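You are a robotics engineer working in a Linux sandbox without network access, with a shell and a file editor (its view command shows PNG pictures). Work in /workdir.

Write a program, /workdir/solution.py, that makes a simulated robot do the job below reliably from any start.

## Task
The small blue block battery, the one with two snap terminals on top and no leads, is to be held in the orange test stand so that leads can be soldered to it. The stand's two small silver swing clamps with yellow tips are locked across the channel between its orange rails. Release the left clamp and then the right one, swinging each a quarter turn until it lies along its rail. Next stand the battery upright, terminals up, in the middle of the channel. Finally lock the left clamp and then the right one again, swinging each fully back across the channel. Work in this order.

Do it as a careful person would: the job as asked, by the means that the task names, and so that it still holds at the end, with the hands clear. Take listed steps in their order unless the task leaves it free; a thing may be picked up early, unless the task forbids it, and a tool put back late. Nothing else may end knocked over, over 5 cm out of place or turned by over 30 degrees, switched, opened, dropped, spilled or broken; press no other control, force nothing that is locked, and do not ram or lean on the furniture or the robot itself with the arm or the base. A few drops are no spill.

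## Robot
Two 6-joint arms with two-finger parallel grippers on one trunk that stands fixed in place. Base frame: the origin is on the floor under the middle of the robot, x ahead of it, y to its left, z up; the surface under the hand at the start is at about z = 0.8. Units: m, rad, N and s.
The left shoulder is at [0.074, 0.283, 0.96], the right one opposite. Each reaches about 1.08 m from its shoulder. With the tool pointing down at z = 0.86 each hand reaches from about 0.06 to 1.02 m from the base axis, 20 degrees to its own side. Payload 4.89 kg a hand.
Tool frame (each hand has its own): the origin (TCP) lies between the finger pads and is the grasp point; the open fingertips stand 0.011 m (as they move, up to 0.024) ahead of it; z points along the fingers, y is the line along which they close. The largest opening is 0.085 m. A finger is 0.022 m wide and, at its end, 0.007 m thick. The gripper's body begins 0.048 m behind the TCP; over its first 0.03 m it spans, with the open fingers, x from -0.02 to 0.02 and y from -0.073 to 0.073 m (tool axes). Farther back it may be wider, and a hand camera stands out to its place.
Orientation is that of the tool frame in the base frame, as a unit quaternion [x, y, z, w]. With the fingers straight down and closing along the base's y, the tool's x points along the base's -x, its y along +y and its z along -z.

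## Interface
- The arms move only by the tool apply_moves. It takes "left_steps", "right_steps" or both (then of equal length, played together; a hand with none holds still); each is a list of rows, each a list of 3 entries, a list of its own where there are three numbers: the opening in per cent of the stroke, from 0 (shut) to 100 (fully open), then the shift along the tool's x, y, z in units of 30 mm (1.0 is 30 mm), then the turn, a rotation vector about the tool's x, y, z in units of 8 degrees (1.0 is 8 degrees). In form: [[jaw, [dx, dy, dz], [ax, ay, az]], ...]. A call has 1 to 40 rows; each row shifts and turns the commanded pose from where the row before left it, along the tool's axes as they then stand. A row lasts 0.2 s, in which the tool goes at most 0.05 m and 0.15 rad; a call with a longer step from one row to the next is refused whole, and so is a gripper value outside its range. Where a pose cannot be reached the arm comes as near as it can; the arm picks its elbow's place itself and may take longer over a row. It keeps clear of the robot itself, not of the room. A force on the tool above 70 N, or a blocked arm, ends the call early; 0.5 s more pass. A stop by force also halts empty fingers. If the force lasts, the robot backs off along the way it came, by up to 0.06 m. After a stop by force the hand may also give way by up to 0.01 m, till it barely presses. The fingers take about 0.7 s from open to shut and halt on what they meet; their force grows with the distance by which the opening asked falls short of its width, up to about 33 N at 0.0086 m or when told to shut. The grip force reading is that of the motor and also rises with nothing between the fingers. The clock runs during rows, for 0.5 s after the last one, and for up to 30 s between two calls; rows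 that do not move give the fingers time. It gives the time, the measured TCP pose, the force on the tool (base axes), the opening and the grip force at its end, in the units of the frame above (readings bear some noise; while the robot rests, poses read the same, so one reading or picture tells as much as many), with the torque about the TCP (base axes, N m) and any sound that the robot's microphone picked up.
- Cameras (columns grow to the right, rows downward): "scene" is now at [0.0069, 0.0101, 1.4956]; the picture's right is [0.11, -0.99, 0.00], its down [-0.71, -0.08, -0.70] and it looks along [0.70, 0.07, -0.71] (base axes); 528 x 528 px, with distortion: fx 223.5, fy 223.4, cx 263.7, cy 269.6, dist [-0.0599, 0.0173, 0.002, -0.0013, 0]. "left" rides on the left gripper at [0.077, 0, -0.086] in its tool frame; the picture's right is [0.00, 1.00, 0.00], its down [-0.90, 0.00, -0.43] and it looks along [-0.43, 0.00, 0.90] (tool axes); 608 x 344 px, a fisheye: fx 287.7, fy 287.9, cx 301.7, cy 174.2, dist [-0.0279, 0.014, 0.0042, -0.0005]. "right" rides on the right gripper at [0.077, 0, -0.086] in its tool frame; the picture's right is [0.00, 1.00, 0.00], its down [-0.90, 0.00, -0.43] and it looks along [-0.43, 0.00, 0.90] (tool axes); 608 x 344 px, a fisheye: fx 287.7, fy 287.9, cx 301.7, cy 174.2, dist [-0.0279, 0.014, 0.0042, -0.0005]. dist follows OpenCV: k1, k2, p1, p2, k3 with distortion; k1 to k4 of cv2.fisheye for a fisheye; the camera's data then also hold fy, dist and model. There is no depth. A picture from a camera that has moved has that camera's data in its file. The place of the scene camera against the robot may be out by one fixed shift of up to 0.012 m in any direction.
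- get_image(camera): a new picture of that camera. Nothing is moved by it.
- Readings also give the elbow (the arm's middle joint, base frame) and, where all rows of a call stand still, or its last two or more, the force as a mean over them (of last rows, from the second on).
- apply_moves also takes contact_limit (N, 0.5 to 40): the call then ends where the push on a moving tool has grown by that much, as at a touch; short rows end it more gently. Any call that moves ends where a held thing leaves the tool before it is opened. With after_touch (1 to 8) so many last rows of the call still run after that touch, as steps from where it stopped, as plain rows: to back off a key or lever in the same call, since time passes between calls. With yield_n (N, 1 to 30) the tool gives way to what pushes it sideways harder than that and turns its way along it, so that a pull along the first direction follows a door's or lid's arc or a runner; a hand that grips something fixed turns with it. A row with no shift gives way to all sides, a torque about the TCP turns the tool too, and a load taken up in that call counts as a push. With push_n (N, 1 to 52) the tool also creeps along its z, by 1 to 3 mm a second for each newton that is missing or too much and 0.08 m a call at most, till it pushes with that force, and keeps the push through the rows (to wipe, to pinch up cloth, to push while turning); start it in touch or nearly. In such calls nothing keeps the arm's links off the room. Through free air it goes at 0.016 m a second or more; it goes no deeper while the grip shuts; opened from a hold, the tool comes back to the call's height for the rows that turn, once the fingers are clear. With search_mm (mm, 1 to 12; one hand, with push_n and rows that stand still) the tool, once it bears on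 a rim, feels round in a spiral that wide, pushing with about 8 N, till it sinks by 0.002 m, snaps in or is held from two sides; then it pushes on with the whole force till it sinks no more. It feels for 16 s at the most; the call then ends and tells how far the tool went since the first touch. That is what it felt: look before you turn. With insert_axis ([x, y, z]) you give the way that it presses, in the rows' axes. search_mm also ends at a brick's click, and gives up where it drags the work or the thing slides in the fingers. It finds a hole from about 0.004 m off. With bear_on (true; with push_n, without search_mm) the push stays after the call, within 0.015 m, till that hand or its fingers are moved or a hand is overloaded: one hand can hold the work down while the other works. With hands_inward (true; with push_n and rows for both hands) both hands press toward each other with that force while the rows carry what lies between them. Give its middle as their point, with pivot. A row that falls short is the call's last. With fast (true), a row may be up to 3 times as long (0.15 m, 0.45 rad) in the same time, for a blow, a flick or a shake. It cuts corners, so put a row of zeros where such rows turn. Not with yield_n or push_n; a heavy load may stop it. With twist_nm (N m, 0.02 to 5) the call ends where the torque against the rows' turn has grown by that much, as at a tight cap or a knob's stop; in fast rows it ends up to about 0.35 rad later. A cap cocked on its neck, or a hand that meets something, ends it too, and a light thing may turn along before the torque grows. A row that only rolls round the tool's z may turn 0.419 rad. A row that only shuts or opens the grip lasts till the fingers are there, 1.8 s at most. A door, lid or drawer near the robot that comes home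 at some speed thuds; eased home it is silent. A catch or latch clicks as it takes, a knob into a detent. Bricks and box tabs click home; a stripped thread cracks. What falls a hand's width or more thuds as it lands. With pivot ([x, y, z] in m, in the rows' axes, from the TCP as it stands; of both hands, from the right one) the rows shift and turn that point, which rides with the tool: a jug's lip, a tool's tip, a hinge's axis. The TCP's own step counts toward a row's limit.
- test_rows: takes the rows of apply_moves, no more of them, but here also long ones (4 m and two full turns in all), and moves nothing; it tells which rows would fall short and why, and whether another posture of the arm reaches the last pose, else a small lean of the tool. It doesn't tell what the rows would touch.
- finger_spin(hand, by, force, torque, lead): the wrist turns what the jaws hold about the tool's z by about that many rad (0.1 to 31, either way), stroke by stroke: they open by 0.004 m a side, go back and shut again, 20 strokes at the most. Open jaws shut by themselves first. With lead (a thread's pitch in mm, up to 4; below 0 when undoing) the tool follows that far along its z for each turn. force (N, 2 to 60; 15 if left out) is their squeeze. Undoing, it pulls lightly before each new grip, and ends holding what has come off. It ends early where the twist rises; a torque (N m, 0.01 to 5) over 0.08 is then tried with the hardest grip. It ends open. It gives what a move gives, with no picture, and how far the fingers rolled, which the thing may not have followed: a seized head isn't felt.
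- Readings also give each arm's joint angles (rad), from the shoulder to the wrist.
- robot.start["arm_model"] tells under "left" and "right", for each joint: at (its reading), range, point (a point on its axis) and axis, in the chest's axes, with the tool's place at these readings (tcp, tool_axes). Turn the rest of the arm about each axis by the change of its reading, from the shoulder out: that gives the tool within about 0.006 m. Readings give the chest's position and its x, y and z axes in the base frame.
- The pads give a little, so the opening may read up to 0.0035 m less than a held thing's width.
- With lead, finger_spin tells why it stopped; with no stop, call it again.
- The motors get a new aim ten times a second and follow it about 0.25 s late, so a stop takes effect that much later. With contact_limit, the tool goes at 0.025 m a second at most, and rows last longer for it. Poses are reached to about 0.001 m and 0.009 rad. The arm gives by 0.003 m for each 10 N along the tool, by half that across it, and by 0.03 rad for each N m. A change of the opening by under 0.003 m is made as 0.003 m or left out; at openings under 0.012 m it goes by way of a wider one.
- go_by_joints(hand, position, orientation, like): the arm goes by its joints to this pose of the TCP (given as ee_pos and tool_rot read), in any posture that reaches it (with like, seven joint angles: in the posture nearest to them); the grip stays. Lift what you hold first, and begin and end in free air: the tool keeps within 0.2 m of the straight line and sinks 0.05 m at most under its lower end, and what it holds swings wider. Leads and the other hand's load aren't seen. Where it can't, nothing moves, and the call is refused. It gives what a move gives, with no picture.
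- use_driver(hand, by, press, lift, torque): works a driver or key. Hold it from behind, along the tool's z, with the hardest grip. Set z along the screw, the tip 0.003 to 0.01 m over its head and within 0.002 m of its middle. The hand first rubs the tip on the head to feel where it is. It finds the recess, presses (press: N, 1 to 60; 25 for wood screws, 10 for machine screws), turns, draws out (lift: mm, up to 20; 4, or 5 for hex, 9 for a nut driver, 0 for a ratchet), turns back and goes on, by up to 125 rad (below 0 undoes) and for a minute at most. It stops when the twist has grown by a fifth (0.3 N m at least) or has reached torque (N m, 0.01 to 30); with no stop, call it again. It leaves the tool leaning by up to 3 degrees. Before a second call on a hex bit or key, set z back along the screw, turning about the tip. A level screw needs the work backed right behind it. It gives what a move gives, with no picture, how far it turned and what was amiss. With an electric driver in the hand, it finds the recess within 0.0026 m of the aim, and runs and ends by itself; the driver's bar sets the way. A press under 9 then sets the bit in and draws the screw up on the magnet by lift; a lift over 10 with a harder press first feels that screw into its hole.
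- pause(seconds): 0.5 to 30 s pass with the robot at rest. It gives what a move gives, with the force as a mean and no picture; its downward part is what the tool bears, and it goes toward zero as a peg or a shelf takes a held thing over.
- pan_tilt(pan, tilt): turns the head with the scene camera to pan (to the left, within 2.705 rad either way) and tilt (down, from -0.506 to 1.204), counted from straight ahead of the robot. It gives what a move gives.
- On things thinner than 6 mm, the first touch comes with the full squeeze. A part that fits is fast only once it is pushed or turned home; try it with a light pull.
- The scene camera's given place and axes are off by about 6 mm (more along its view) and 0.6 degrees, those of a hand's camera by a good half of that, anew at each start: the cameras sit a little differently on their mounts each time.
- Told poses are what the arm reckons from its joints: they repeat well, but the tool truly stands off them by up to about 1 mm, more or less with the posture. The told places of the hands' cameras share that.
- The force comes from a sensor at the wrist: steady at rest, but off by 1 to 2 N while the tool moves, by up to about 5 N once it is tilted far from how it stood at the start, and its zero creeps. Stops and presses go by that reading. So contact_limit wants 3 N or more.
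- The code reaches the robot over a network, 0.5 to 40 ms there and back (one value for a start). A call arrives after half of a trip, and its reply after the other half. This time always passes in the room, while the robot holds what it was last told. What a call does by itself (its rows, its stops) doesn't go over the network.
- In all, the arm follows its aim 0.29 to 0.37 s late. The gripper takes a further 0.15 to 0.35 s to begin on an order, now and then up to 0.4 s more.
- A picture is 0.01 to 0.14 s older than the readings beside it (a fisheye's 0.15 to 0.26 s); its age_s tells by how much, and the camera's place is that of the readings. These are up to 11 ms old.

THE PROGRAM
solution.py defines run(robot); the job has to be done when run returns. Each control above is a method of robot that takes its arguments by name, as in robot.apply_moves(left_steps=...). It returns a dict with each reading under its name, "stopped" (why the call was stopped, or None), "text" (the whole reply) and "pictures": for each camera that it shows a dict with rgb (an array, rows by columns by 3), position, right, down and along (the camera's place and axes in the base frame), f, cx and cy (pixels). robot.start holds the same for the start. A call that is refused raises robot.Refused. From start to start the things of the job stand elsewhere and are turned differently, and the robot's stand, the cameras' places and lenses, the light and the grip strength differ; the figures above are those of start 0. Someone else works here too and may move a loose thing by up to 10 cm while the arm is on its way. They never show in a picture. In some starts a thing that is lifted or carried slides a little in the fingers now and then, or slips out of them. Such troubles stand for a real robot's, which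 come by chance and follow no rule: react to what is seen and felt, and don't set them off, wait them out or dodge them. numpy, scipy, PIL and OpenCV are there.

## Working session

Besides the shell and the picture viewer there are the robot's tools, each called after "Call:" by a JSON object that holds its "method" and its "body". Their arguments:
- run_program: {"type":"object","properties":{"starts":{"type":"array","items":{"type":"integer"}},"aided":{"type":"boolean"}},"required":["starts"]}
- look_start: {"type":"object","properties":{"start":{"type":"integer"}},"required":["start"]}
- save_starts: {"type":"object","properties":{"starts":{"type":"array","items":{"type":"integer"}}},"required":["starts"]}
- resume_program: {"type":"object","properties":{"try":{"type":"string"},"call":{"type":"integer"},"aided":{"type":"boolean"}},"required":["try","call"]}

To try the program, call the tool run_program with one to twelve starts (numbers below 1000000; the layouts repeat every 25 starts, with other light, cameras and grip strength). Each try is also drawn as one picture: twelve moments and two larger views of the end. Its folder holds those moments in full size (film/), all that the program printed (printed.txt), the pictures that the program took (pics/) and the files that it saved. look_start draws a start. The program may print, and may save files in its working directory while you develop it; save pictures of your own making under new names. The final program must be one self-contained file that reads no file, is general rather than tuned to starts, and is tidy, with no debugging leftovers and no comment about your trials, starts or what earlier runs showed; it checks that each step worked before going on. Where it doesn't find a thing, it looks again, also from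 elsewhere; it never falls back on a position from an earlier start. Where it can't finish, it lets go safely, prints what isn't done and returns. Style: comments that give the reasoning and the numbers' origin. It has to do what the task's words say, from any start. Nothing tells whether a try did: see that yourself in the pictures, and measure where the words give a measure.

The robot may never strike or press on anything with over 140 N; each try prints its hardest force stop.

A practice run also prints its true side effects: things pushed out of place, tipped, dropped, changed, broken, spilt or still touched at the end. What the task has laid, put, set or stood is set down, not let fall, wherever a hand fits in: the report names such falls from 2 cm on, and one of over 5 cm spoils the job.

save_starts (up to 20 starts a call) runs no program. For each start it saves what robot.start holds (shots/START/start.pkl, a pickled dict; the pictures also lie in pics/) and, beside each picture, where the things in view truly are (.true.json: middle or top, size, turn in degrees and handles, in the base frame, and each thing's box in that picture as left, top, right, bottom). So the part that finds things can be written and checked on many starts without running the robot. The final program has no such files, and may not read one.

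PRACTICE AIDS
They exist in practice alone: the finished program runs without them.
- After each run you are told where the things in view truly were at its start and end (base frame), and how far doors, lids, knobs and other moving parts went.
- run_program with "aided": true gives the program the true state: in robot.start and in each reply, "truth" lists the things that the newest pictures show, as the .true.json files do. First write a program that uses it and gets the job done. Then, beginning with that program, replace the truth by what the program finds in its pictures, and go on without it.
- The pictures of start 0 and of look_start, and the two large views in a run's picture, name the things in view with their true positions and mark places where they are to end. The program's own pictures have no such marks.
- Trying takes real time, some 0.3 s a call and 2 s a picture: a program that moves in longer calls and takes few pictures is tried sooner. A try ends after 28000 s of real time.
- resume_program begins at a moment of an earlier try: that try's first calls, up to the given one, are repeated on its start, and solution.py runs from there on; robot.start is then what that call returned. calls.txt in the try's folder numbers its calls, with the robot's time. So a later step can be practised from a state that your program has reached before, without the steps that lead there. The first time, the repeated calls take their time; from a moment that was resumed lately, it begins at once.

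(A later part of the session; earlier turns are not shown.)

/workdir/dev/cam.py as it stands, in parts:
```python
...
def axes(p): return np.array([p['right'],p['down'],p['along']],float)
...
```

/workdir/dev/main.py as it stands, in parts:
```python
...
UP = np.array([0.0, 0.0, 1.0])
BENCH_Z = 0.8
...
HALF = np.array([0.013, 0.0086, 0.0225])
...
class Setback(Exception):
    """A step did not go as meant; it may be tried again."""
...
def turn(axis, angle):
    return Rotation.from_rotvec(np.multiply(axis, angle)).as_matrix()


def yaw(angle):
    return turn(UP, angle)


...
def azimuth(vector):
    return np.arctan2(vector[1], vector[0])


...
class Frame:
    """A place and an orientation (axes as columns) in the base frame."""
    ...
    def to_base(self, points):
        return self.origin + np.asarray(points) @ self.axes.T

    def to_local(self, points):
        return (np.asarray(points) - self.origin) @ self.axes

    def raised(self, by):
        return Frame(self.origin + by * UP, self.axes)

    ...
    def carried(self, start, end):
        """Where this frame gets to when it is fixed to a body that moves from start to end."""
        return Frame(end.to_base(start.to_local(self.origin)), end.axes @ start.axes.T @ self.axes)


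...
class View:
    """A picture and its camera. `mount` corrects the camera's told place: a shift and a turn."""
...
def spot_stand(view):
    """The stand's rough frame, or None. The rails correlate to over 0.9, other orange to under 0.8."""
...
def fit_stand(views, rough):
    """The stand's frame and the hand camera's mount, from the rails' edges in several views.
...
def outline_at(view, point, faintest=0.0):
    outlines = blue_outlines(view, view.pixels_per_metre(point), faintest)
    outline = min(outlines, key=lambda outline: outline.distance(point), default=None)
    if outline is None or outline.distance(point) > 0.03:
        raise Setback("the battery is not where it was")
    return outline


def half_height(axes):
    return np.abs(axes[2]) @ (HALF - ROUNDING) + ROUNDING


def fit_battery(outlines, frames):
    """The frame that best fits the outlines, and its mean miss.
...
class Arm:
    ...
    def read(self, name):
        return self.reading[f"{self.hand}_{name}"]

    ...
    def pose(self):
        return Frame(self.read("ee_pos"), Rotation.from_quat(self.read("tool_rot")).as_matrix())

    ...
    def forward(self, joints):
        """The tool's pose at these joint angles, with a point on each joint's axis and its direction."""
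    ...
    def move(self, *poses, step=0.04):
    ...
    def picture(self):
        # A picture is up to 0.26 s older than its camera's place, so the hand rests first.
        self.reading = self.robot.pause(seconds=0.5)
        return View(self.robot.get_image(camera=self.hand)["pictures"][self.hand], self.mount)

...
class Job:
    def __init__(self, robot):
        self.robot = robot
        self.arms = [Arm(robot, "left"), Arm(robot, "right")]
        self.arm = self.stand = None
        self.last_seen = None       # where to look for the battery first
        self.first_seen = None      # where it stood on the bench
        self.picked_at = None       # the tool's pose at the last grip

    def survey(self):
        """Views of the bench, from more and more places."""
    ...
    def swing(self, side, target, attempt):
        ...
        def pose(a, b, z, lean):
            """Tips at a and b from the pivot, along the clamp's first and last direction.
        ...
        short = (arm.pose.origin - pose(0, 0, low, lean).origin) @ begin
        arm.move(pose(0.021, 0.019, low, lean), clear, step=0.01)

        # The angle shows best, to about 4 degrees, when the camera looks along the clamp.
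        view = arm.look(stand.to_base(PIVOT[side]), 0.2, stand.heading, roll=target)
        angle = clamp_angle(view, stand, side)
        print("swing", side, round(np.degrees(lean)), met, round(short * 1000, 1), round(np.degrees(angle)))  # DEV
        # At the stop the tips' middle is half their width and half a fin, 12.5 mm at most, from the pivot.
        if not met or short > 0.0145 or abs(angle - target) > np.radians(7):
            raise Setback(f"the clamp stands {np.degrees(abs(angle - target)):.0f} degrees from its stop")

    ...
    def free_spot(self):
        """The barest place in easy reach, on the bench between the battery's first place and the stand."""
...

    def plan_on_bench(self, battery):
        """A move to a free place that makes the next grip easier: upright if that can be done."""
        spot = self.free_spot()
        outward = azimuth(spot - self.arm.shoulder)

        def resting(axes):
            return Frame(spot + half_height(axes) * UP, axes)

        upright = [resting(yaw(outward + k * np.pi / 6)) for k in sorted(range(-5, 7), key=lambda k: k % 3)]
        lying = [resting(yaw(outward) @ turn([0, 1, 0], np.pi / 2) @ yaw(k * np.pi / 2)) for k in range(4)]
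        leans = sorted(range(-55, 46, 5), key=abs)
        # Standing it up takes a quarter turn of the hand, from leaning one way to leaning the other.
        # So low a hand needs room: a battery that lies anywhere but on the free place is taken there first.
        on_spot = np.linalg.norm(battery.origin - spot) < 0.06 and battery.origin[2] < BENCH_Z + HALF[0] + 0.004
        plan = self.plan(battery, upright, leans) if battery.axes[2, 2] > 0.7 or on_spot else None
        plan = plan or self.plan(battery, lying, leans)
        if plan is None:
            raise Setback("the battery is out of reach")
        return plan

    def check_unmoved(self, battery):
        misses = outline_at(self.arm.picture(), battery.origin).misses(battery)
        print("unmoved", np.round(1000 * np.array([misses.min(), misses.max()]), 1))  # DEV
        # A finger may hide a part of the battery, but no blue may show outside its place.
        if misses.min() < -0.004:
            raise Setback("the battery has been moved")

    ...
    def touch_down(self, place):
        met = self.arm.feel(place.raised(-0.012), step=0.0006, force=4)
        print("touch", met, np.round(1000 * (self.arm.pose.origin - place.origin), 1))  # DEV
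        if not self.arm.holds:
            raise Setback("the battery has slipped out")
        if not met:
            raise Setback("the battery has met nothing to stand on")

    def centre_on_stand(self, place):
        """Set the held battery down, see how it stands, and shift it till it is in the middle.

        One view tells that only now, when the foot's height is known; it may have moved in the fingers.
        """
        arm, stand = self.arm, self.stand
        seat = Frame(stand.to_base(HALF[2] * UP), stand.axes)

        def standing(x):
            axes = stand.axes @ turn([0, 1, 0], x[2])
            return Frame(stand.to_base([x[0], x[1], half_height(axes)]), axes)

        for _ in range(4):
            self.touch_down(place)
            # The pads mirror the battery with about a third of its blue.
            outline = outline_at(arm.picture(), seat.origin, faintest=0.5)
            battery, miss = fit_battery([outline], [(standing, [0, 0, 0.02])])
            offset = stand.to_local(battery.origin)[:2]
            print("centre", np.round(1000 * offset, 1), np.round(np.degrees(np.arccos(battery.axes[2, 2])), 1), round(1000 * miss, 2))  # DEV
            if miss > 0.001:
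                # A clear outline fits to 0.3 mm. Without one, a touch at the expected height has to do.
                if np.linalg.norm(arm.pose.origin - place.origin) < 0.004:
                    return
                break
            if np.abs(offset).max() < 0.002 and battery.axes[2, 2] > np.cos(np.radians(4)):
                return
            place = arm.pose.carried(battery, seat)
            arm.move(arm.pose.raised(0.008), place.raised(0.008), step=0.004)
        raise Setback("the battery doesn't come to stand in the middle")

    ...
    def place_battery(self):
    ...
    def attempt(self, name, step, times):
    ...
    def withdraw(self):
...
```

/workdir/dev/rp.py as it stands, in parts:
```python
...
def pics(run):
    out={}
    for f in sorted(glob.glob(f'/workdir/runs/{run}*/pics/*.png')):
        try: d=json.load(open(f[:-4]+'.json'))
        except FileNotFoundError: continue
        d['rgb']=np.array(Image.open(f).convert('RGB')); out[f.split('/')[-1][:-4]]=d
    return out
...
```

```bash
cd /workdir/dev; python - <<'E'
s=open('main.py').read()
old=s[s.index("        def standing(x):"):s.index("        raise Setback(\"the battery doesn't come to stand in the middle\")")]
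new='''        for _ in range(4):
            self.touch_down(place)
            # The pads mirror the battery with about a third of its blue.
            outline = outline_at(arm.picture(), seat.origin, faintest=0.5)
            battery, miss = fit_battery([outline], [(lambda x: Frame(seat.to_base([*x, 0]), seat.axes), [0, 0])])
            offset = seat.to_local(battery.origin)
            print("centre", np.round(1000 * offset, 1), round(1000 * miss, 2))  # DEV
            if miss > 0.001:
                # A clear outline fits to 0.5 mm. Without one, a touch at the expected height has to do.
                if np.linalg.norm(arm.pose.origin - place.origin) < 0.004:
                    return
                break
            if np.abs(offset).max() < 0.002:
                return
            place = arm.pose.carried(battery, seat)
            arm.move(arm.pose.raised(0.008), place.raised(0.008), step=0.004)
'''
s=s.replace(old,new)
s=s.replace("short > 0.0145","short > 0.0155")
open('main.py','w').write(s)
E
cat mk.sh; cat t21.py; cat rp.py; ls ../runs; cat ../runs/014_start34/printed.txt
```

```text
#!/bin/bash
# experiment = main program + an override file
cat /workdir/dev/main.py $1 > /workdir/solution.py
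import main; from main import *; from rp import pics
G=[]
for run,groups in (('014_start34',[(9,12),(14,19),(19,24),(25,30),(-8,-3)]),('014_start46',[(-3,99)]),('014_start33',[(9,12),(-3,99)]),('014_start28',[(9,12),(-3,99)]),('013',[(9,12),(-3,99)])):
    P=pics(run); ks=list(P); i=3 if '46' not in run else None
    if i is None:
        i=[j for j,k in enumerate(ks) if j>2 and 'left' in k and spot_stand(View(P[k])) is not None and P[k]['position'][2]<1.15 and P[k]['position'][1]>.85][0]
    V=[View(P[k]) for k in ks[i:i+4]]; st,m=fit_stand(V,spot_stand(V[0]))
    for a,b in groups:
        V=[View(P[k],m) for k in ks[a:b]]
        p=spot_batteries(V[1])[0]; O=[outline_at(v,p) for v in V]
        across = [np.eye(3) - np.outer(o.ray, o.ray) for o in O]
        c = np.linalg.solve(sum(across), sum(a @ o.eye for a, o in zip(across, O)))
        f,miss=fit_battery(O, [(lambda x, axes=axes: Frame(x[:3], turn(x[3:], 1) @ axes),[*c, 0.03, 0.03, 0]) for axes in resting_axes()])
        print(run,ks[a],np.round(f.origin,4),np.round(f.axes[2],2),'%.2f'%(miss*1e3),[round(1e3*np.std(o.misses(f)),1) for o in O]); G.append((O,f))
import pickle; pickle.dump(G,open('/tmp/G.pkl','wb'))
def res(x):
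    main.HALF[:]=x[:3]; main.ROUNDING=x[3]
    return 1000*np.concatenate([o.misses(Frame(f.origin+y[:3],turn(y[3:],1)@f.axes)) for (O,f),y in zip(G,x[4:].reshape(-1,6)) for o in O])
r=least_squares(res,np.r_[HALF,ROUNDING,np.zeros(6*len(G))],x_scale='jac',loss='soft_l1',f_scale=.3,max_nfev=30); print(r.x[:4]*1e3,np.std(r.fun))
for (O,f),y in zip(G,r.x[4:].reshape(-1,6)): print(round(f.origin[2]+y[2],4),np.round((turn(y[3:],1)@f.axes)[2],2),end=' ')
import json,glob,numpy as np
from PIL import Image
def pics(run):
    out={}
    for f in sorted(glob.glob(f'/workdir/runs/{run}*/pics/*.png')):
        try: d=json.load(open(f[:-4]+'.json'))
        except FileNotFoundError: continue
        d['rgb']=np.array(Image.open(f).convert('RGB')); out[f.split('/')[-1][:-4]]=d
    return out
if __name__=='__main__':
    import sys,cv2; from mont import mont
    P=pics(sys.argv[1]); ks=list(P)[int(sys.argv[2]):int(sys.argv[3])]
    ims=[cv2.putText(P[k]['rgb'].copy(),k,(5,20),0,.7,(255,255,0),2) for k in ks]
    mont(ims,3,'/tmp/m.png',float(sys.argv[4]) if len(sys.argv)>4 else 1)
002_start1
004_start0
005_start0
006_start0
006_start8
007_start11
007_start13
007_start21
007_start22
007_start3
007_start8
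008_start8
009_start11
009_start13
009_start21
009_start22
009_start3
009_start9
010_start21
011_start25
012_start25
013_start50
014_start28
014_start33
014_start34
014_start46
stand right [ 0.7301 -0.2586  0.8394] 0.2
Done: find the stand.
swing left 0 True 12.6 90
Done: release the left clamp.
swing right 0 True 14.2 90
Done: release the right clamp.
ends [np.False_, np.True_] [0.91 0.24]
battery [ 0.269  -0.3942  0.8218] 116.2 [ 0. -0.  1.]
plan 6 1 1 [ 0.73  -0.259  0.863]
unmoved [-1.3  0.5]
unmoved [-1.2  0.8]
width 0.0176
Setback (stand the battery in the channel): stopped in row 12 (right hand): the held thing left the tool; the commanded pose is now the measured one.
Looking for the battery: the blue outlines don't fit the battery.
Looking for the battery: the blue outlines don't fit the battery.
Looking for the battery: the blue outlines don't fit the battery.
Looking for the battery: the blue outlines don't fit the battery.
Looking for the battery: the battery is not there.
Looking for the battery: the battery is not there.
Looking for the battery: the blue outlines don't fit the battery.
Looking for the battery: the blue outlines don't fit the battery.
Looking for the battery: the battery is not there.
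Looking for the battery: the battery is not there.
Looking for the battery: the blue outlines don't fit the battery.
ends [np.True_, np.False_] [0.67 0.16]
battery [ 0.4023 -0.4911  0.8074] -17.6 [ 0.32  0.92 -0.21]
spot [ 0.438 -0.19   0.8  ] 0.100282185 0.44244686180059906
plan 0 0 1 [ 0.438 -0.19   0.809]
unmoved [-1.2  2.1]
unmoved [-1.5  2.4]
width 0.0264
touch True [1.1 0.1 5.2]
Looking for the battery: the blue outlines don't fit the battery.
Looking for the battery: the blue outlines don't fit the battery.
ends [np.True_, np.True_] [0.41 0.82]
battery [ 0.4376 -0.1914  0.8093] 121.4 [ 0.85  0.52 -0.  ]
spot [ 0.394 -0.203  0.8  ] 0.100756586 0.3981695287220994
plan 35 0 -1 [ 0.394 -0.203  0.824]
unmoved [-0.2  3.2]
Setback (stand the battery in the channel): the battery is not where it was.
Looking for the battery: the blue outlines don't fit the battery.
Looking for the battery: the blue outlines don't fit the battery.
ends [np.True_, np.True_] [0.42 0.83]
battery [ 0.4376 -0.1915  0.8094] 121.3 [ 0.85  0.52 -0.  ]
spot [ 0.392 -0.204  0.8  ] 0.09989458 0.39625333030829235
plan 35 0 -1 [ 0.392 -0.204  0.824]
unmoved [-0.2  2.9]
Setback (stand the battery in the channel): the battery is not where it was.
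Looking for the battery: the blue outlines don't fit the battery.
Looking for the battery: the blue outlines don't fit the battery.
ends [np.True_, np.True_] [0.43 0.81]
battery [ 0.4378 -0.1914  0.8093] 121.4 [ 0.85  0.52 -0.  ]
spot [ 0.388 -0.205  0.8  ] 0.09989458 0.3924234423880415
plan 35 0 -1 [ 0.388 -0.205  0.824]
unmoved [-0.2  3.3]
Setback (stand the battery in the channel): the battery is not where it was.
Looking for the battery: the blue outlines don't fit the battery.
Looking for the battery: the blue outlines don't fit the battery.
ends [np.False_, np.True_] [0.34 0.79]
battery [ 0.4376 -0.1915  0.8088] 120.4 [ 0.85  0.51 -0.11]
spot [ 0.39  -0.204  0.8  ] 0.10110078 0.394337964134886
plan 40 0 -1 [ 0.39  -0.204  0.824]
Setback (stand the battery in the channel): the battery is not where it was.
Looking for the battery: the blue outlines don't fit the battery.
Looking for the battery: the blue outlines don't fit the battery.
ends [np.True_, np.True_] [0.42 0.82]
battery [ 0.4376 -0.1915  0.8092] 121.6 [ 0.85  0.52 -0.  ]
spot [ 0.39  -0.204  0.8  ] 0.10110078 0.394337964134886
plan 35 0 -1 [ 0.39  -0.204  0.824]
unmoved [-0.2  3.4]
Setback (stand the battery in the channel): the battery is not where it was.
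Looking for the battery: the blue outlines don't fit the battery.
Looking for the battery: the blue outlines don't fit the battery.
Looking for the battery: the blue outlines don't fit the battery.
Looking for the battery: the blue outlines don't fit the battery.
Looking for the battery: the blue outlines don't fit the battery.
Looking for the battery: the blue outlines don't fit the battery.
ends [np.False_, np.True_] [0.25 0.79]
battery [ 0.4378 -0.1916  0.8082] 120.9 [ 0.85  0.51 -0.15]
spot [ 0.39  -0.204  0.8  ] 0.09989458 0.394337964134886
plan 45 0 -1 [ 0.39  -0.204  0.824]
Setback (stand the battery in the channel): the battery is not where it was.
Looking for the battery: the blue outlines don't fit the battery.
Looking for the battery: the blue outlines don't fit the battery.
ends [np.True_, np.True_] [0.43 0.81]
battery [ 0.4379 -0.1915  0.8095] 121.3 [ 0.85  0.52 -0.  ]
spot [ 0.39  -0.204  0.8  ] 0.09989458 0.394337964134886
plan 35 0 -1 [ 0.39  -0.204  0.824]
unmoved [-0.3  2.9]
Setback (stand the battery in the channel): the battery is not where it was.
Not done: stand the battery in the channel; lock the left clamp; lock the right clamp; see that the battery still stands.
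```

```bash
cd /workdir/dev; python - <<'E'
s=open('main.py').read()
old=s[s.index("    def plan_on_bench(self, battery):"):s.index("    def check_unmoved")]
new='''    def plan_on_bench(self, battery):
        """A move to a free place that makes the next grip easier: upright if that can be done."""
        on_spot = self.spot is not None and np.linalg.norm(battery.origin - self.spot) < 0.05
        if not on_spot:
            self.spot = self.free_spot()
        outward = azimuth(self.spot - self.arm.shoulder)

        def resting(axes):
            return Frame(self.spot + half_height(axes) * UP, axes)

        upright = [resting(yaw(outward + k * np.pi / 6)) for k in sorted(range(-5, 7), key=lambda k: k % 3)]
        lying = [resting(yaw(outward) @ turn([0, 1, 0], np.pi / 2) @ yaw(k * np.pi / 2)) for k in range(4)]
        leans = sorted(range(-45, 46, 5), key=abs)
        plan = None
        if battery.axes[2, 2] > 0.7:
            plan = self.plan(battery, upright, leans)
        elif on_spot:
            # Standing it up takes a quarter turn of the hand, from leaning back, the camera uppermost, to
            # leaning forward. So low a hand needs room; hence a lying battery is first taken to the free place.
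            plan = self.plan(battery, upright, (-50, -45, -55))
        plan = plan or self.plan(battery, lying, leans)
        if plan is None:
            raise Setback("the battery is out of reach")
        return plan

'''
s=s.replace(old,new)
s=s.replace("""        self.picked_at = None       # the tool's pose at the last grip
""","""        self.picked_at = None       # the tool's pose at the last grip
        self.spot = None            # a free place on the bench, for changing the grip
""")
open('main.py','w').write(s)
E
./mk.sh; python -c "import ast;ast.parse(open('/workdir/solution.py').read())"
```

```text
(no output)
```

Call:
{"method": "run_program", "body": {"starts": [34]}}

```text
start 34: the program ran to its end; ended at 168 s after 119 calls; force stops 0; side effects: none; picture: runs/015_start34/film.png
truly, at the start (base frame, m): right stand clamp middle [0.741, -0.282, 0.848], turned to 90.0 degrees (shut 0.0, open 90.0); block battery middle [0.268, -0.395, 0.824], turned 116.0 degrees; test stand channel top [0.73, -0.26, 0.84], turned -90.0 degrees; servo horn middle [0.551, -0.074, 0.84], turned to -31.0 degrees (shut -60.0, open 60.0); servo middle [0.545, -0.08, 0.819], turned -90.0 degrees; tester power key middle [0.547, -0.314, 0.823], slid to -0.0 (shut 0.0, open 0.002); first motor bell middle [0.593, -0.541, 0.815], turned to -0.0 degrees (shut 0.0, open 360.0); motor lead middle [0.604, -0.521, 0.812]; motor lead middle [0.599, -0.518, 0.809]; motor lead middle [0.608, -0.53, 0.814]; throttle knob middle [0.567, -0.277, 0.829], turned to 0.0 degrees (shut 0.0, open 240.0); servo lead middle [0.553, -0.154, 0.801]; first brushless motor middle [0.613, -0.54, 0.817], turned -85.0 degrees; supply power key middle [0.748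, -0.003, 0.876], slid to -0.0 (shut 0.0, open 0.002); servo tester middle [0.56, -0.29, 0.815], turned -90.0 degrees; voltage knob middle [0.743, -0.062, 0.864], turned to 0.0 degrees (shut 0.0, open 240.0)
truly, at the end (base frame, m): left stand clamp middle [0.719, -0.238, 0.848], turned to 90.0 degrees (shut 0.0, open 90.0); right stand clamp middle [0.741, -0.281, 0.848], turned to 90.0 degrees (shut 0.0, open 90.0); block battery middle [0.729, -0.259, 0.864], turned 0.0 degrees; test stand channel top [0.73, -0.26, 0.84], turned -90.0 degrees; tester power key middle [0.547, -0.314, 0.823], slid to -0.0 (shut 0.0, open 0.002); throttle knob middle [0.567, -0.277, 0.829], turned to 0.0 degrees (shut 0.0, open 240.0); servo tester middle [0.56, -0.29, 0.815], turned -90.0 degrees; first motor bell middle [0.593, -0.541, 0.815], turned to -0.0 degrees (shut 0.0, open 360.0); motor lead middle [0.599, -0.518, 0.809]; motor lead middle [0.604, -0.521, 0.812]; motor lead middle [0.608, -0.53, 0.814]; first brushless motor middle [0.613, -0.54, 0.817], turned -85.0 degrees
truly, parts that move: right stand clamp turns from 0 (shut) to 90 (open) degrees: 90 at the start, -0 to 90 on the way, 90 at the end; servo horn turns from -60 (shut) to 60 (open) degrees: -31 at the start, -31 to -31 on the way, -31 at the end; tester power key slides from 0 (shut) to 2 (open) mm: -0 at the start, -0 to -0 on the way, -0 at the end; first motor bell turns from 0 (shut) to 360 (open) degrees: -0 at the start, -0 to -0 on the way, -0 at the end; throttle knob turns from 0 (shut) to 240 (open) degrees: 0 at the start, 0 to 0 on the way, 0 at the end; supply power key slides from 0 (shut) to 2 (open) mm: -0 at the start, -0 to -0 on the way, -0 at the end; voltage knob turns from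 0 (shut) to 240 (open) degrees: 0 at the start, 0 to 0 on the way, 0 at the end; second motor bell turns from 0 (shut) to 360 (open) degrees: -0.5 at the start, -0.5 to -0.5 on the way, -0.5 at the end
stand right [ 0.73   -0.2586  0.8393] 0.2
Done: find the stand.
swing left 0 True 13.0 90
Done: release the left clamp.
swing right 0 True 14.0 90
Done: release the right clamp.
ends [np.True_, np.False_] [0.25 0.91]
battery [ 0.2687 -0.3941  0.8222] 116.7 [ 0. -0.  1.]
plan 6 1 1 [ 0.73  -0.259  0.862]
unmoved [-0.7  0.2]
unmoved [-0.9  0.8]
width 0.0176
touch True [-0.6  0.2  9.1]
centre [1.  0.8 0. ] 0.54
ends [np.True_, np.False_] [0.3  0.79]
battery [ 0.7297 -0.2581  0.8631] -0.5 [ 0. -0.  1.]
Done: stand the battery in the channel.
swing left 0 True 11.8 0
Done: lock the left clamp.
swing right 0 True 12.5 0
Done: lock the right clamp.
ends [np.True_, np.False_] [0.27 0.78]
battery [ 0.7295 -0.2579  0.8632] 0.6 [ 0. -0.  1.]
Done: see that the battery still stands.
The battery stands in the stand, both clamps locked.
```

```bash
cd /workdir/dev; sed -n 40,75p ../runs/014_start34/calls.txt | cut -c1-200; ls; cat ov*.py 2>/dev/null | head -60
```

```text
40 56.9 s test_rows
41 60.4 s apply_moves
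42 61.4 s pause
43 61.4 s get_image
44 61.6 s test_rows
45 63.0 s apply_moves
46 64.1 s pause
47 64.1 s get_image
48 64.2 s test_rows
49 65.6 s apply_moves
50 66.7 s pause
51 66.7 s get_image
52 67.1 s test_rows
53 67.1 s test_rows
54 67.2 s test_rows
55 67.2 s test_rows
56 68.7 s apply_moves
57 72.5 s apply_moves
58 73.6 s pause
59 73.6 s get_image
60 76.7 s apply_moves
61 77.7 s pause
62 77.8 s get_image
63 79.2 s apply_moves
64 81.1 s apply_moves
65 83.9 s apply_moves
66 84.7 s apply_moves
67 84.8 s test_rows
68 87.0 s apply_moves
69 88.0 s pause
70 88.1 s get_image
71 88.2 s test_rows
72 89.7 s apply_moves
73 90.7 s pause
74 90.8 s get_image
75 90.8 s test_rows
aided.py
base.py
bat.py
cam.py
data.py
kin.py
main.py
mk.sh
mont.py
rp.py
t1.py
t10.py
t11.py
t12.py
t13.py
t14.py
t15.py
t16.py
t17.py
t18.py
t19.py
t2.py
t20.py
t21.py
t3.py
t4.py
t5.py
t6.py
t7.py
t8.py
t9.py
vis.py
x1.py
```

```bash
cd /workdir/dev; cat x1.py | head -70; ls ../runs/012_start25 ../runs/014_start34; head -5 ../runs/012_start25/printed.txt
```

```text
def run(robot):
    arm=Arm(robot,'left'); arm.opening=0
    piv=np.array([.78,.19,.84])+PIVOT['left']; R=arm.pose.axes
    def pose(a,b,z=.0075): return Frame(piv+[a,b,z]-TIP*R[:,2],R)
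    pts=[(.019,b) for b in (-.017,-.015,-.014,-.013,-.012,-.011,-.010,-.009,-.008,-.007)]+[(0.024*np.cos(t),0.024*np.sin(t)) for t in np.radians([-12,-6,0,10,20,35])]+[(.020,.019),(.017,.019),(.015,.019),(.013,.019),(.012,.019),(.011,.019),(.010,.019),(.009,.019)]
    print(np.round((arm.pose.to_base([0,0,TIP])-piv)*1000,1),arm.read('ft_force'))
    for a,b in pts:
        arm.play(arm.rows([pose(a,b)],.003,.1)+[[0,[0,0,0],[0,0,0]]]*2)
        print(np.round((arm.pose.to_base([0,0,TIP])-piv)*1000,1),arm.read('ft_force'),[l for l in arm.reading['text'].split('\n') if 'sound' in l])
../runs/012_start25:
calls.txt
film
film.png
printed.txt
solution.py

../runs/014_start34:
calls.txt
film
film.png
pics
printed.txt
solution.py
[ 20.  -23.    6.2] [-0.1, -0.2, 0.7]
[ 18.7 -17.    6.8] [0.1, -0.3, 0.5] []
[ 19.3 -14.8   7.9] [0.0, -0.4, 0.2] []
[ 19.3 -13.8   7.9] [-0.3, -0.4, 0.3] []
[ 18.4 -12.9   6.9] [0.1, -0.9, 0.2] []
```

```bash
cd /workdir/dev; cat > mkres.py <<'E'
"""python mkres.py RUN [extra code]: writes ov.py that resumes the job at place_battery"""
import sys; from main import *; from rp import pics
run=sys.argv[1]; P=pics(run); ks=list(P)
pr=open(__import__('glob').glob(f'/workdir/runs/{run}*/printed.txt')[0]).read()
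hand=pr.split('stand ')[1].split()[0]
for i in range(3,len(ks)-3):
    if all(hand in k for k in ks[i:i+4]):
        V=[View(P[k]) for k in ks[i:i+4]]
        try:
            r=spot_stand(V[0])
            if r is None: continue
            st,m=fit_stand(V,r); break
        except Setback: pass
first=[l for l in pr.split('\n') if l.startswith('battery')][0].split('[')[1].split(']')[0].split()
extra=sys.argv[2] if len(sys.argv)>2 else ''
open('ov.py','w').write(f'''

def run(robot):
    job=Job(robot); job.arm=job.arms[{int(hand=="right")}]; job.arm.mount=np.array({list(map(float,m))})
    job.stand=Frame({list(map(float,st.origin))},yaw({st.heading})); job.first_seen=np.array({list(map(float,first))})
    arm=job.arm; arm.opening=0
    job.last_seen=np.r_[arm.pose.origin[:2],BENCH_Z+HALF[2]]
    {extra}
    print(job.attempt("stand the battery in the channel", lambda _: job.place_battery(), 4))
    job.withdraw()
''')
print(open('ov.py').read())
E
python mkres.py 014_start34; ./mk.sh ov.py
```

```text
def run(robot):
    job=Job(robot); job.arm=job.arms[1]; job.arm.mount=np.array([-0.0015570796972141643, -0.0005963139960277846, 0.0007371086463421121, -0.0052973379170036285, -0.0008350960801596768, -0.0018470332535633718])
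    job.stand=Frame([0.7301479697236224, -0.2585752594013213, 0.8394283748697909],yaw(0.003627977381016682)); job.first_seen=np.array([0.269, -0.3942, 0.8218])
    arm=job.arm; arm.opening=0
    job.last_seen=np.r_[arm.pose.origin[:2],BENCH_Z+HALF[2]]
    
    print(job.attempt("stand the battery in the channel", lambda _: job.place_battery(), 4))
    job.withdraw()
```

Call:
{"method": "resume_program", "body": {"try": "014_start34", "call": 66}}

```text
start 34: the program ran to its end; ended at 238 s after 149 calls; force stops 0; side effects: none; picture: runs/016_start34/film.png
truly, at the start (base frame, m): right stand clamp middle [0.741, -0.282, 0.848], turned to 90.0 degrees (shut 0.0, open 90.0); block battery middle [0.268, -0.395, 0.824], turned 116.0 degrees; test stand channel top [0.73, -0.26, 0.84], turned -90.0 degrees; servo horn middle [0.551, -0.074, 0.84], turned to -31.0 degrees (shut -60.0, open 60.0); servo middle [0.545, -0.08, 0.819], turned -90.0 degrees; tester power key middle [0.547, -0.314, 0.823], slid to -0.0 (shut 0.0, open 0.002); first motor bell middle [0.593, -0.541, 0.815], turned to -0.0 degrees (shut 0.0, open 360.0); motor lead middle [0.604, -0.521, 0.812]; motor lead middle [0.599, -0.518, 0.809]; motor lead middle [0.608, -0.53, 0.814]; throttle knob middle [0.567, -0.277, 0.829], turned to 0.0 degrees (shut 0.0, open 240.0); servo lead middle [0.553, -0.154, 0.801]; first brushless motor middle [0.613, -0.54, 0.817], turned -85.0 degrees; supply power key middle [0.748, -0.003, 0.876], slid to -0.0 (shut 0.0, open 0.002); servo tester middle [0.56, -0.29, 0.815], turned -90.0 degrees; voltage knob middle [0.743, -0.062, 0.864], turned to 0.0 degrees (shut 0.0, open 240.0)
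truly, at the end (base frame, m): left stand clamp middle [0.709, -0.228, 0.848], turned to -0.0 degrees (shut 0.0, open 90.0); right stand clamp middle [0.751, -0.292, 0.848], turned to -0.0 degrees (shut 0.0, open 90.0); block battery middle [0.481, -0.313, 0.824], turned -83.0 degrees; test stand channel top [0.73, -0.26, 0.84], turned -90.0 degrees; tester power key middle [0.547, -0.314, 0.823], slid to -0.0 (shut 0.0, open 0.002); throttle knob middle [0.567, -0.277, 0.829], turned to 0.0 degrees (shut 0.0, open 240.0); servo tester middle [0.56, -0.29, 0.815], turned -90.0 degrees; first motor bell middle [0.593, -0.541, 0.815], turned to -0.0 degrees (shut 0.0, open 360.0); motor lead middle [0.599, -0.518, 0.809]; motor lead middle [0.604, -0.521, 0.812]; motor lead middle [0.608, -0.53, 0.814]; first brushless motor middle [0.613, -0.54, 0.817], turned -85.0 degrees
truly, parts that move: right stand clamp turns from 0 (shut) to 90 (open) degrees: 90 at the start, -0 to 90 on the way, -0 at the end; servo horn turns from -60 (shut) to 60 (open) degrees: -31 at the start, -31 to -31 on the way, -31 at the end; tester power key slides from 0 (shut) to 2 (open) mm: -0 at the start, -0 to -0 on the way, -0 at the end; first motor bell turns from 0 (shut) to 360 (open) degrees: -0 at the start, -0 to -0 on the way, -0 at the end; throttle knob turns from 0 (shut) to 240 (open) degrees: 0 at the start, 0 to 0 on the way, 0 at the end; supply power key slides from 0 (shut) to 2 (open) mm: -0 at the start, -0 to -0 on the way, -0 at the end; voltage knob turns from 0 (shut) to 240 (open) degrees: 0 at the start, 0 to 0 on the way, 0 at the end; second motor bell turns from 0 (shut) to 360 (open) degrees: -0.5 at the start, -0.5 to -0.5 on the way, -0.5 at the end
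ends [np.True_, np.True_] [0.49 0.91]
battery [ 0.4017 -0.4915  0.8084] 164.0 [0.27 0.96 0.  ]
spot [ 0.499 -0.468  0.8  ] 0.09993798 0.441689304694429
plan 0 0 1 [ 0.499 -0.468  0.809]
unmoved [-0.9  0.8]
unmoved [-1.4  0.9]
width 0.0264
touch True [0.8 0.4 0.2]
ends [np.True_, np.True_] [0.54 0.78]
battery [ 0.5012 -0.4686  0.8087] 83.7 [ 0.99 -0.11 -0.  ]
plan -50 0 1 [ 0.499 -0.468  0.822]
unmoved [-0.5  2.1]
unmoved [-0.7  2. ]
width 0.0264
Setback (stand the battery in the channel): stopped in row 7 (right hand): the held thing left the tool; the commanded pose is now the measured one.
ends [np.True_, np.True_] [0.59 0.85]
battery [ 0.4936 -0.4595  0.8085] 101.9 [ 0.98  0.21 -0.  ]
plan -50 0 1 [ 0.499 -0.468  0.822]
unmoved [-0.4  1.6]
unmoved [-0.7  1.7]
width 0.0264
Setback (stand the battery in the channel): stopped in row 30 (right hand): the held thing left the tool; the commanded pose is now the measured one.
ends [np.False_, np.True_] [0.9  0.97]
battery [ 0.4811 -0.3118  0.8256] -83.1 [-0.  0. -1.]
spot [ 0.438 -0.19   0.8  ] 0.10066978 0.4424899767642346
Setback (stand the battery in the channel): the battery is out of reach.
ends [np.True_, np.False_] [0.99 0.85]
battery [ 0.4812 -0.3119  0.8262] 96.6 [-0.  0. -1.]
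spot [ 0.438 -0.19   0.8  ] 0.100282185 0.4424899767642346
Setback (stand the battery in the channel): the battery is out of reach.
False
```

```bash
cd /workdir/dev; ls ../runs/016_start34/pics | head -80 | tr '\n' ' '; cat ../runs/016_start34/calls.txt | tail -90 | tr '\n' ';'; python rp.py 016_start34 10 22 0.75
```

```text
084_right.json 084_right.png 089_right.json 089_right.png 093_right.json 093_right.png 098_right.json 098_right.png 102_right.json 102_right.png 107_right.json 107_right.png 113_right.json 113_right.png 116_right.json 116_right.png 130_right.json 130_right.png 135_right.json 135_right.png 139_right.json 139_right.png 144_right.json 144_right.png 148_right.json 148_right.png 154_right.json 154_right.png 157_right.json 157_right.png 165_right.json 165_right.png 169_right.json 169_right.png 174_right.json 174_right.png 178_right.json 178_right.png 183_right.json 183_right.png 188_right.json 188_right.png 192_right.json 192_right.png 201_right.json 201_right.png 206_right.json 206_right.png 210_right.json 210_right.png 214_right.json 214_right.png 225_right.json 225_right.png 230_right.json 230_right.png 234_right.json 234_right.png 238_right.json 238_right.png 126 149.8 s test_rows;127 150.8 s apply_moves;128 154.9 s apply_moves;129 155.9 s pause;130 155.9 s get_image;131 159.1 s apply_moves;132 160.1 s pause;133 160.1 s get_image;134 162.3 s apply_moves;135 164.1 s apply_moves;136 165.2 s apply_moves;137 165.2 s test_rows;138 167.5 s apply_moves;139 168.5 s pause;140 168.5 s get_image;141 168.8 s test_rows;142 170.3 s apply_moves;143 171.3 s pause;144 171.3 s get_image;145 171.4 s test_rows;146 173.0 s apply_moves;147 174.0 s pause;148 174.1 s get_image;149 174.4 s test_rows;150 177.1 s apply_moves;151 178.2 s pause;152 178.2 s get_image;153 178.3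 s test_rows;154 181.4 s apply_moves;155 182.4 s pause;156 182.5 s get_image;157 183.0 s test_rows;158 185.6 s apply_moves;159 189.6 s apply_moves;160 190.6 s pause;161 190.7 s get_image;162 193.8 s apply_moves;163 194.8 s pause;164 194.8 s get_image;165 196.7 s apply_moves;166 198.8 s apply_moves;167 205.3 s apply_moves;168 206.3 s apply_moves;169 206.4 s test_rows;170 213.0 s apply_moves;171 214.1 s pause;172 214.1 s get_image;173 214.3 s test_rows;174 216.5 s apply_moves;175 217.5 s pause;176 217.5 s get_image;177 217.6 s test_rows;178 219.1 s apply_moves;179 220.1 s pause;180 220.1 s get_image;181 220.5 s test_rows;182 222.5 s apply_moves;183 223.6 s pause;184 223.6 s get_image;185 223.7 s test_rows;186 223.8 s test_rows;187 224.0 s test_rows;188 224.0 s test_rows;189 224.1 s test_rows;190 224.2 s test_rows;191 224.3 s test_rows;192 224.3 s test_rows;193 225.8 s apply_moves;194 226.8 s pause;195 226.8 s get_image;196 227.0 s test_rows;197 228.5 s apply_moves;198 229.5 s pause;199 229.6 s get_image;200 229.6 s test_rows;201 231.1 s apply_moves;202 232.1 s pause;203 232.1 s get_image;204 232.6 s test_rows;205 234.6 s apply_moves;206 235.6 s pause;207 235.7 s get_image;208 235.8 s test_rows;209 235.9 s test_rows;210 236.0 s test_rows;211 236.1 s test_rows;212 236.1 s test_rows;213 236.2 s test_rows;214 236.3 s test_rows;215 237.8 s apply_moves;
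```

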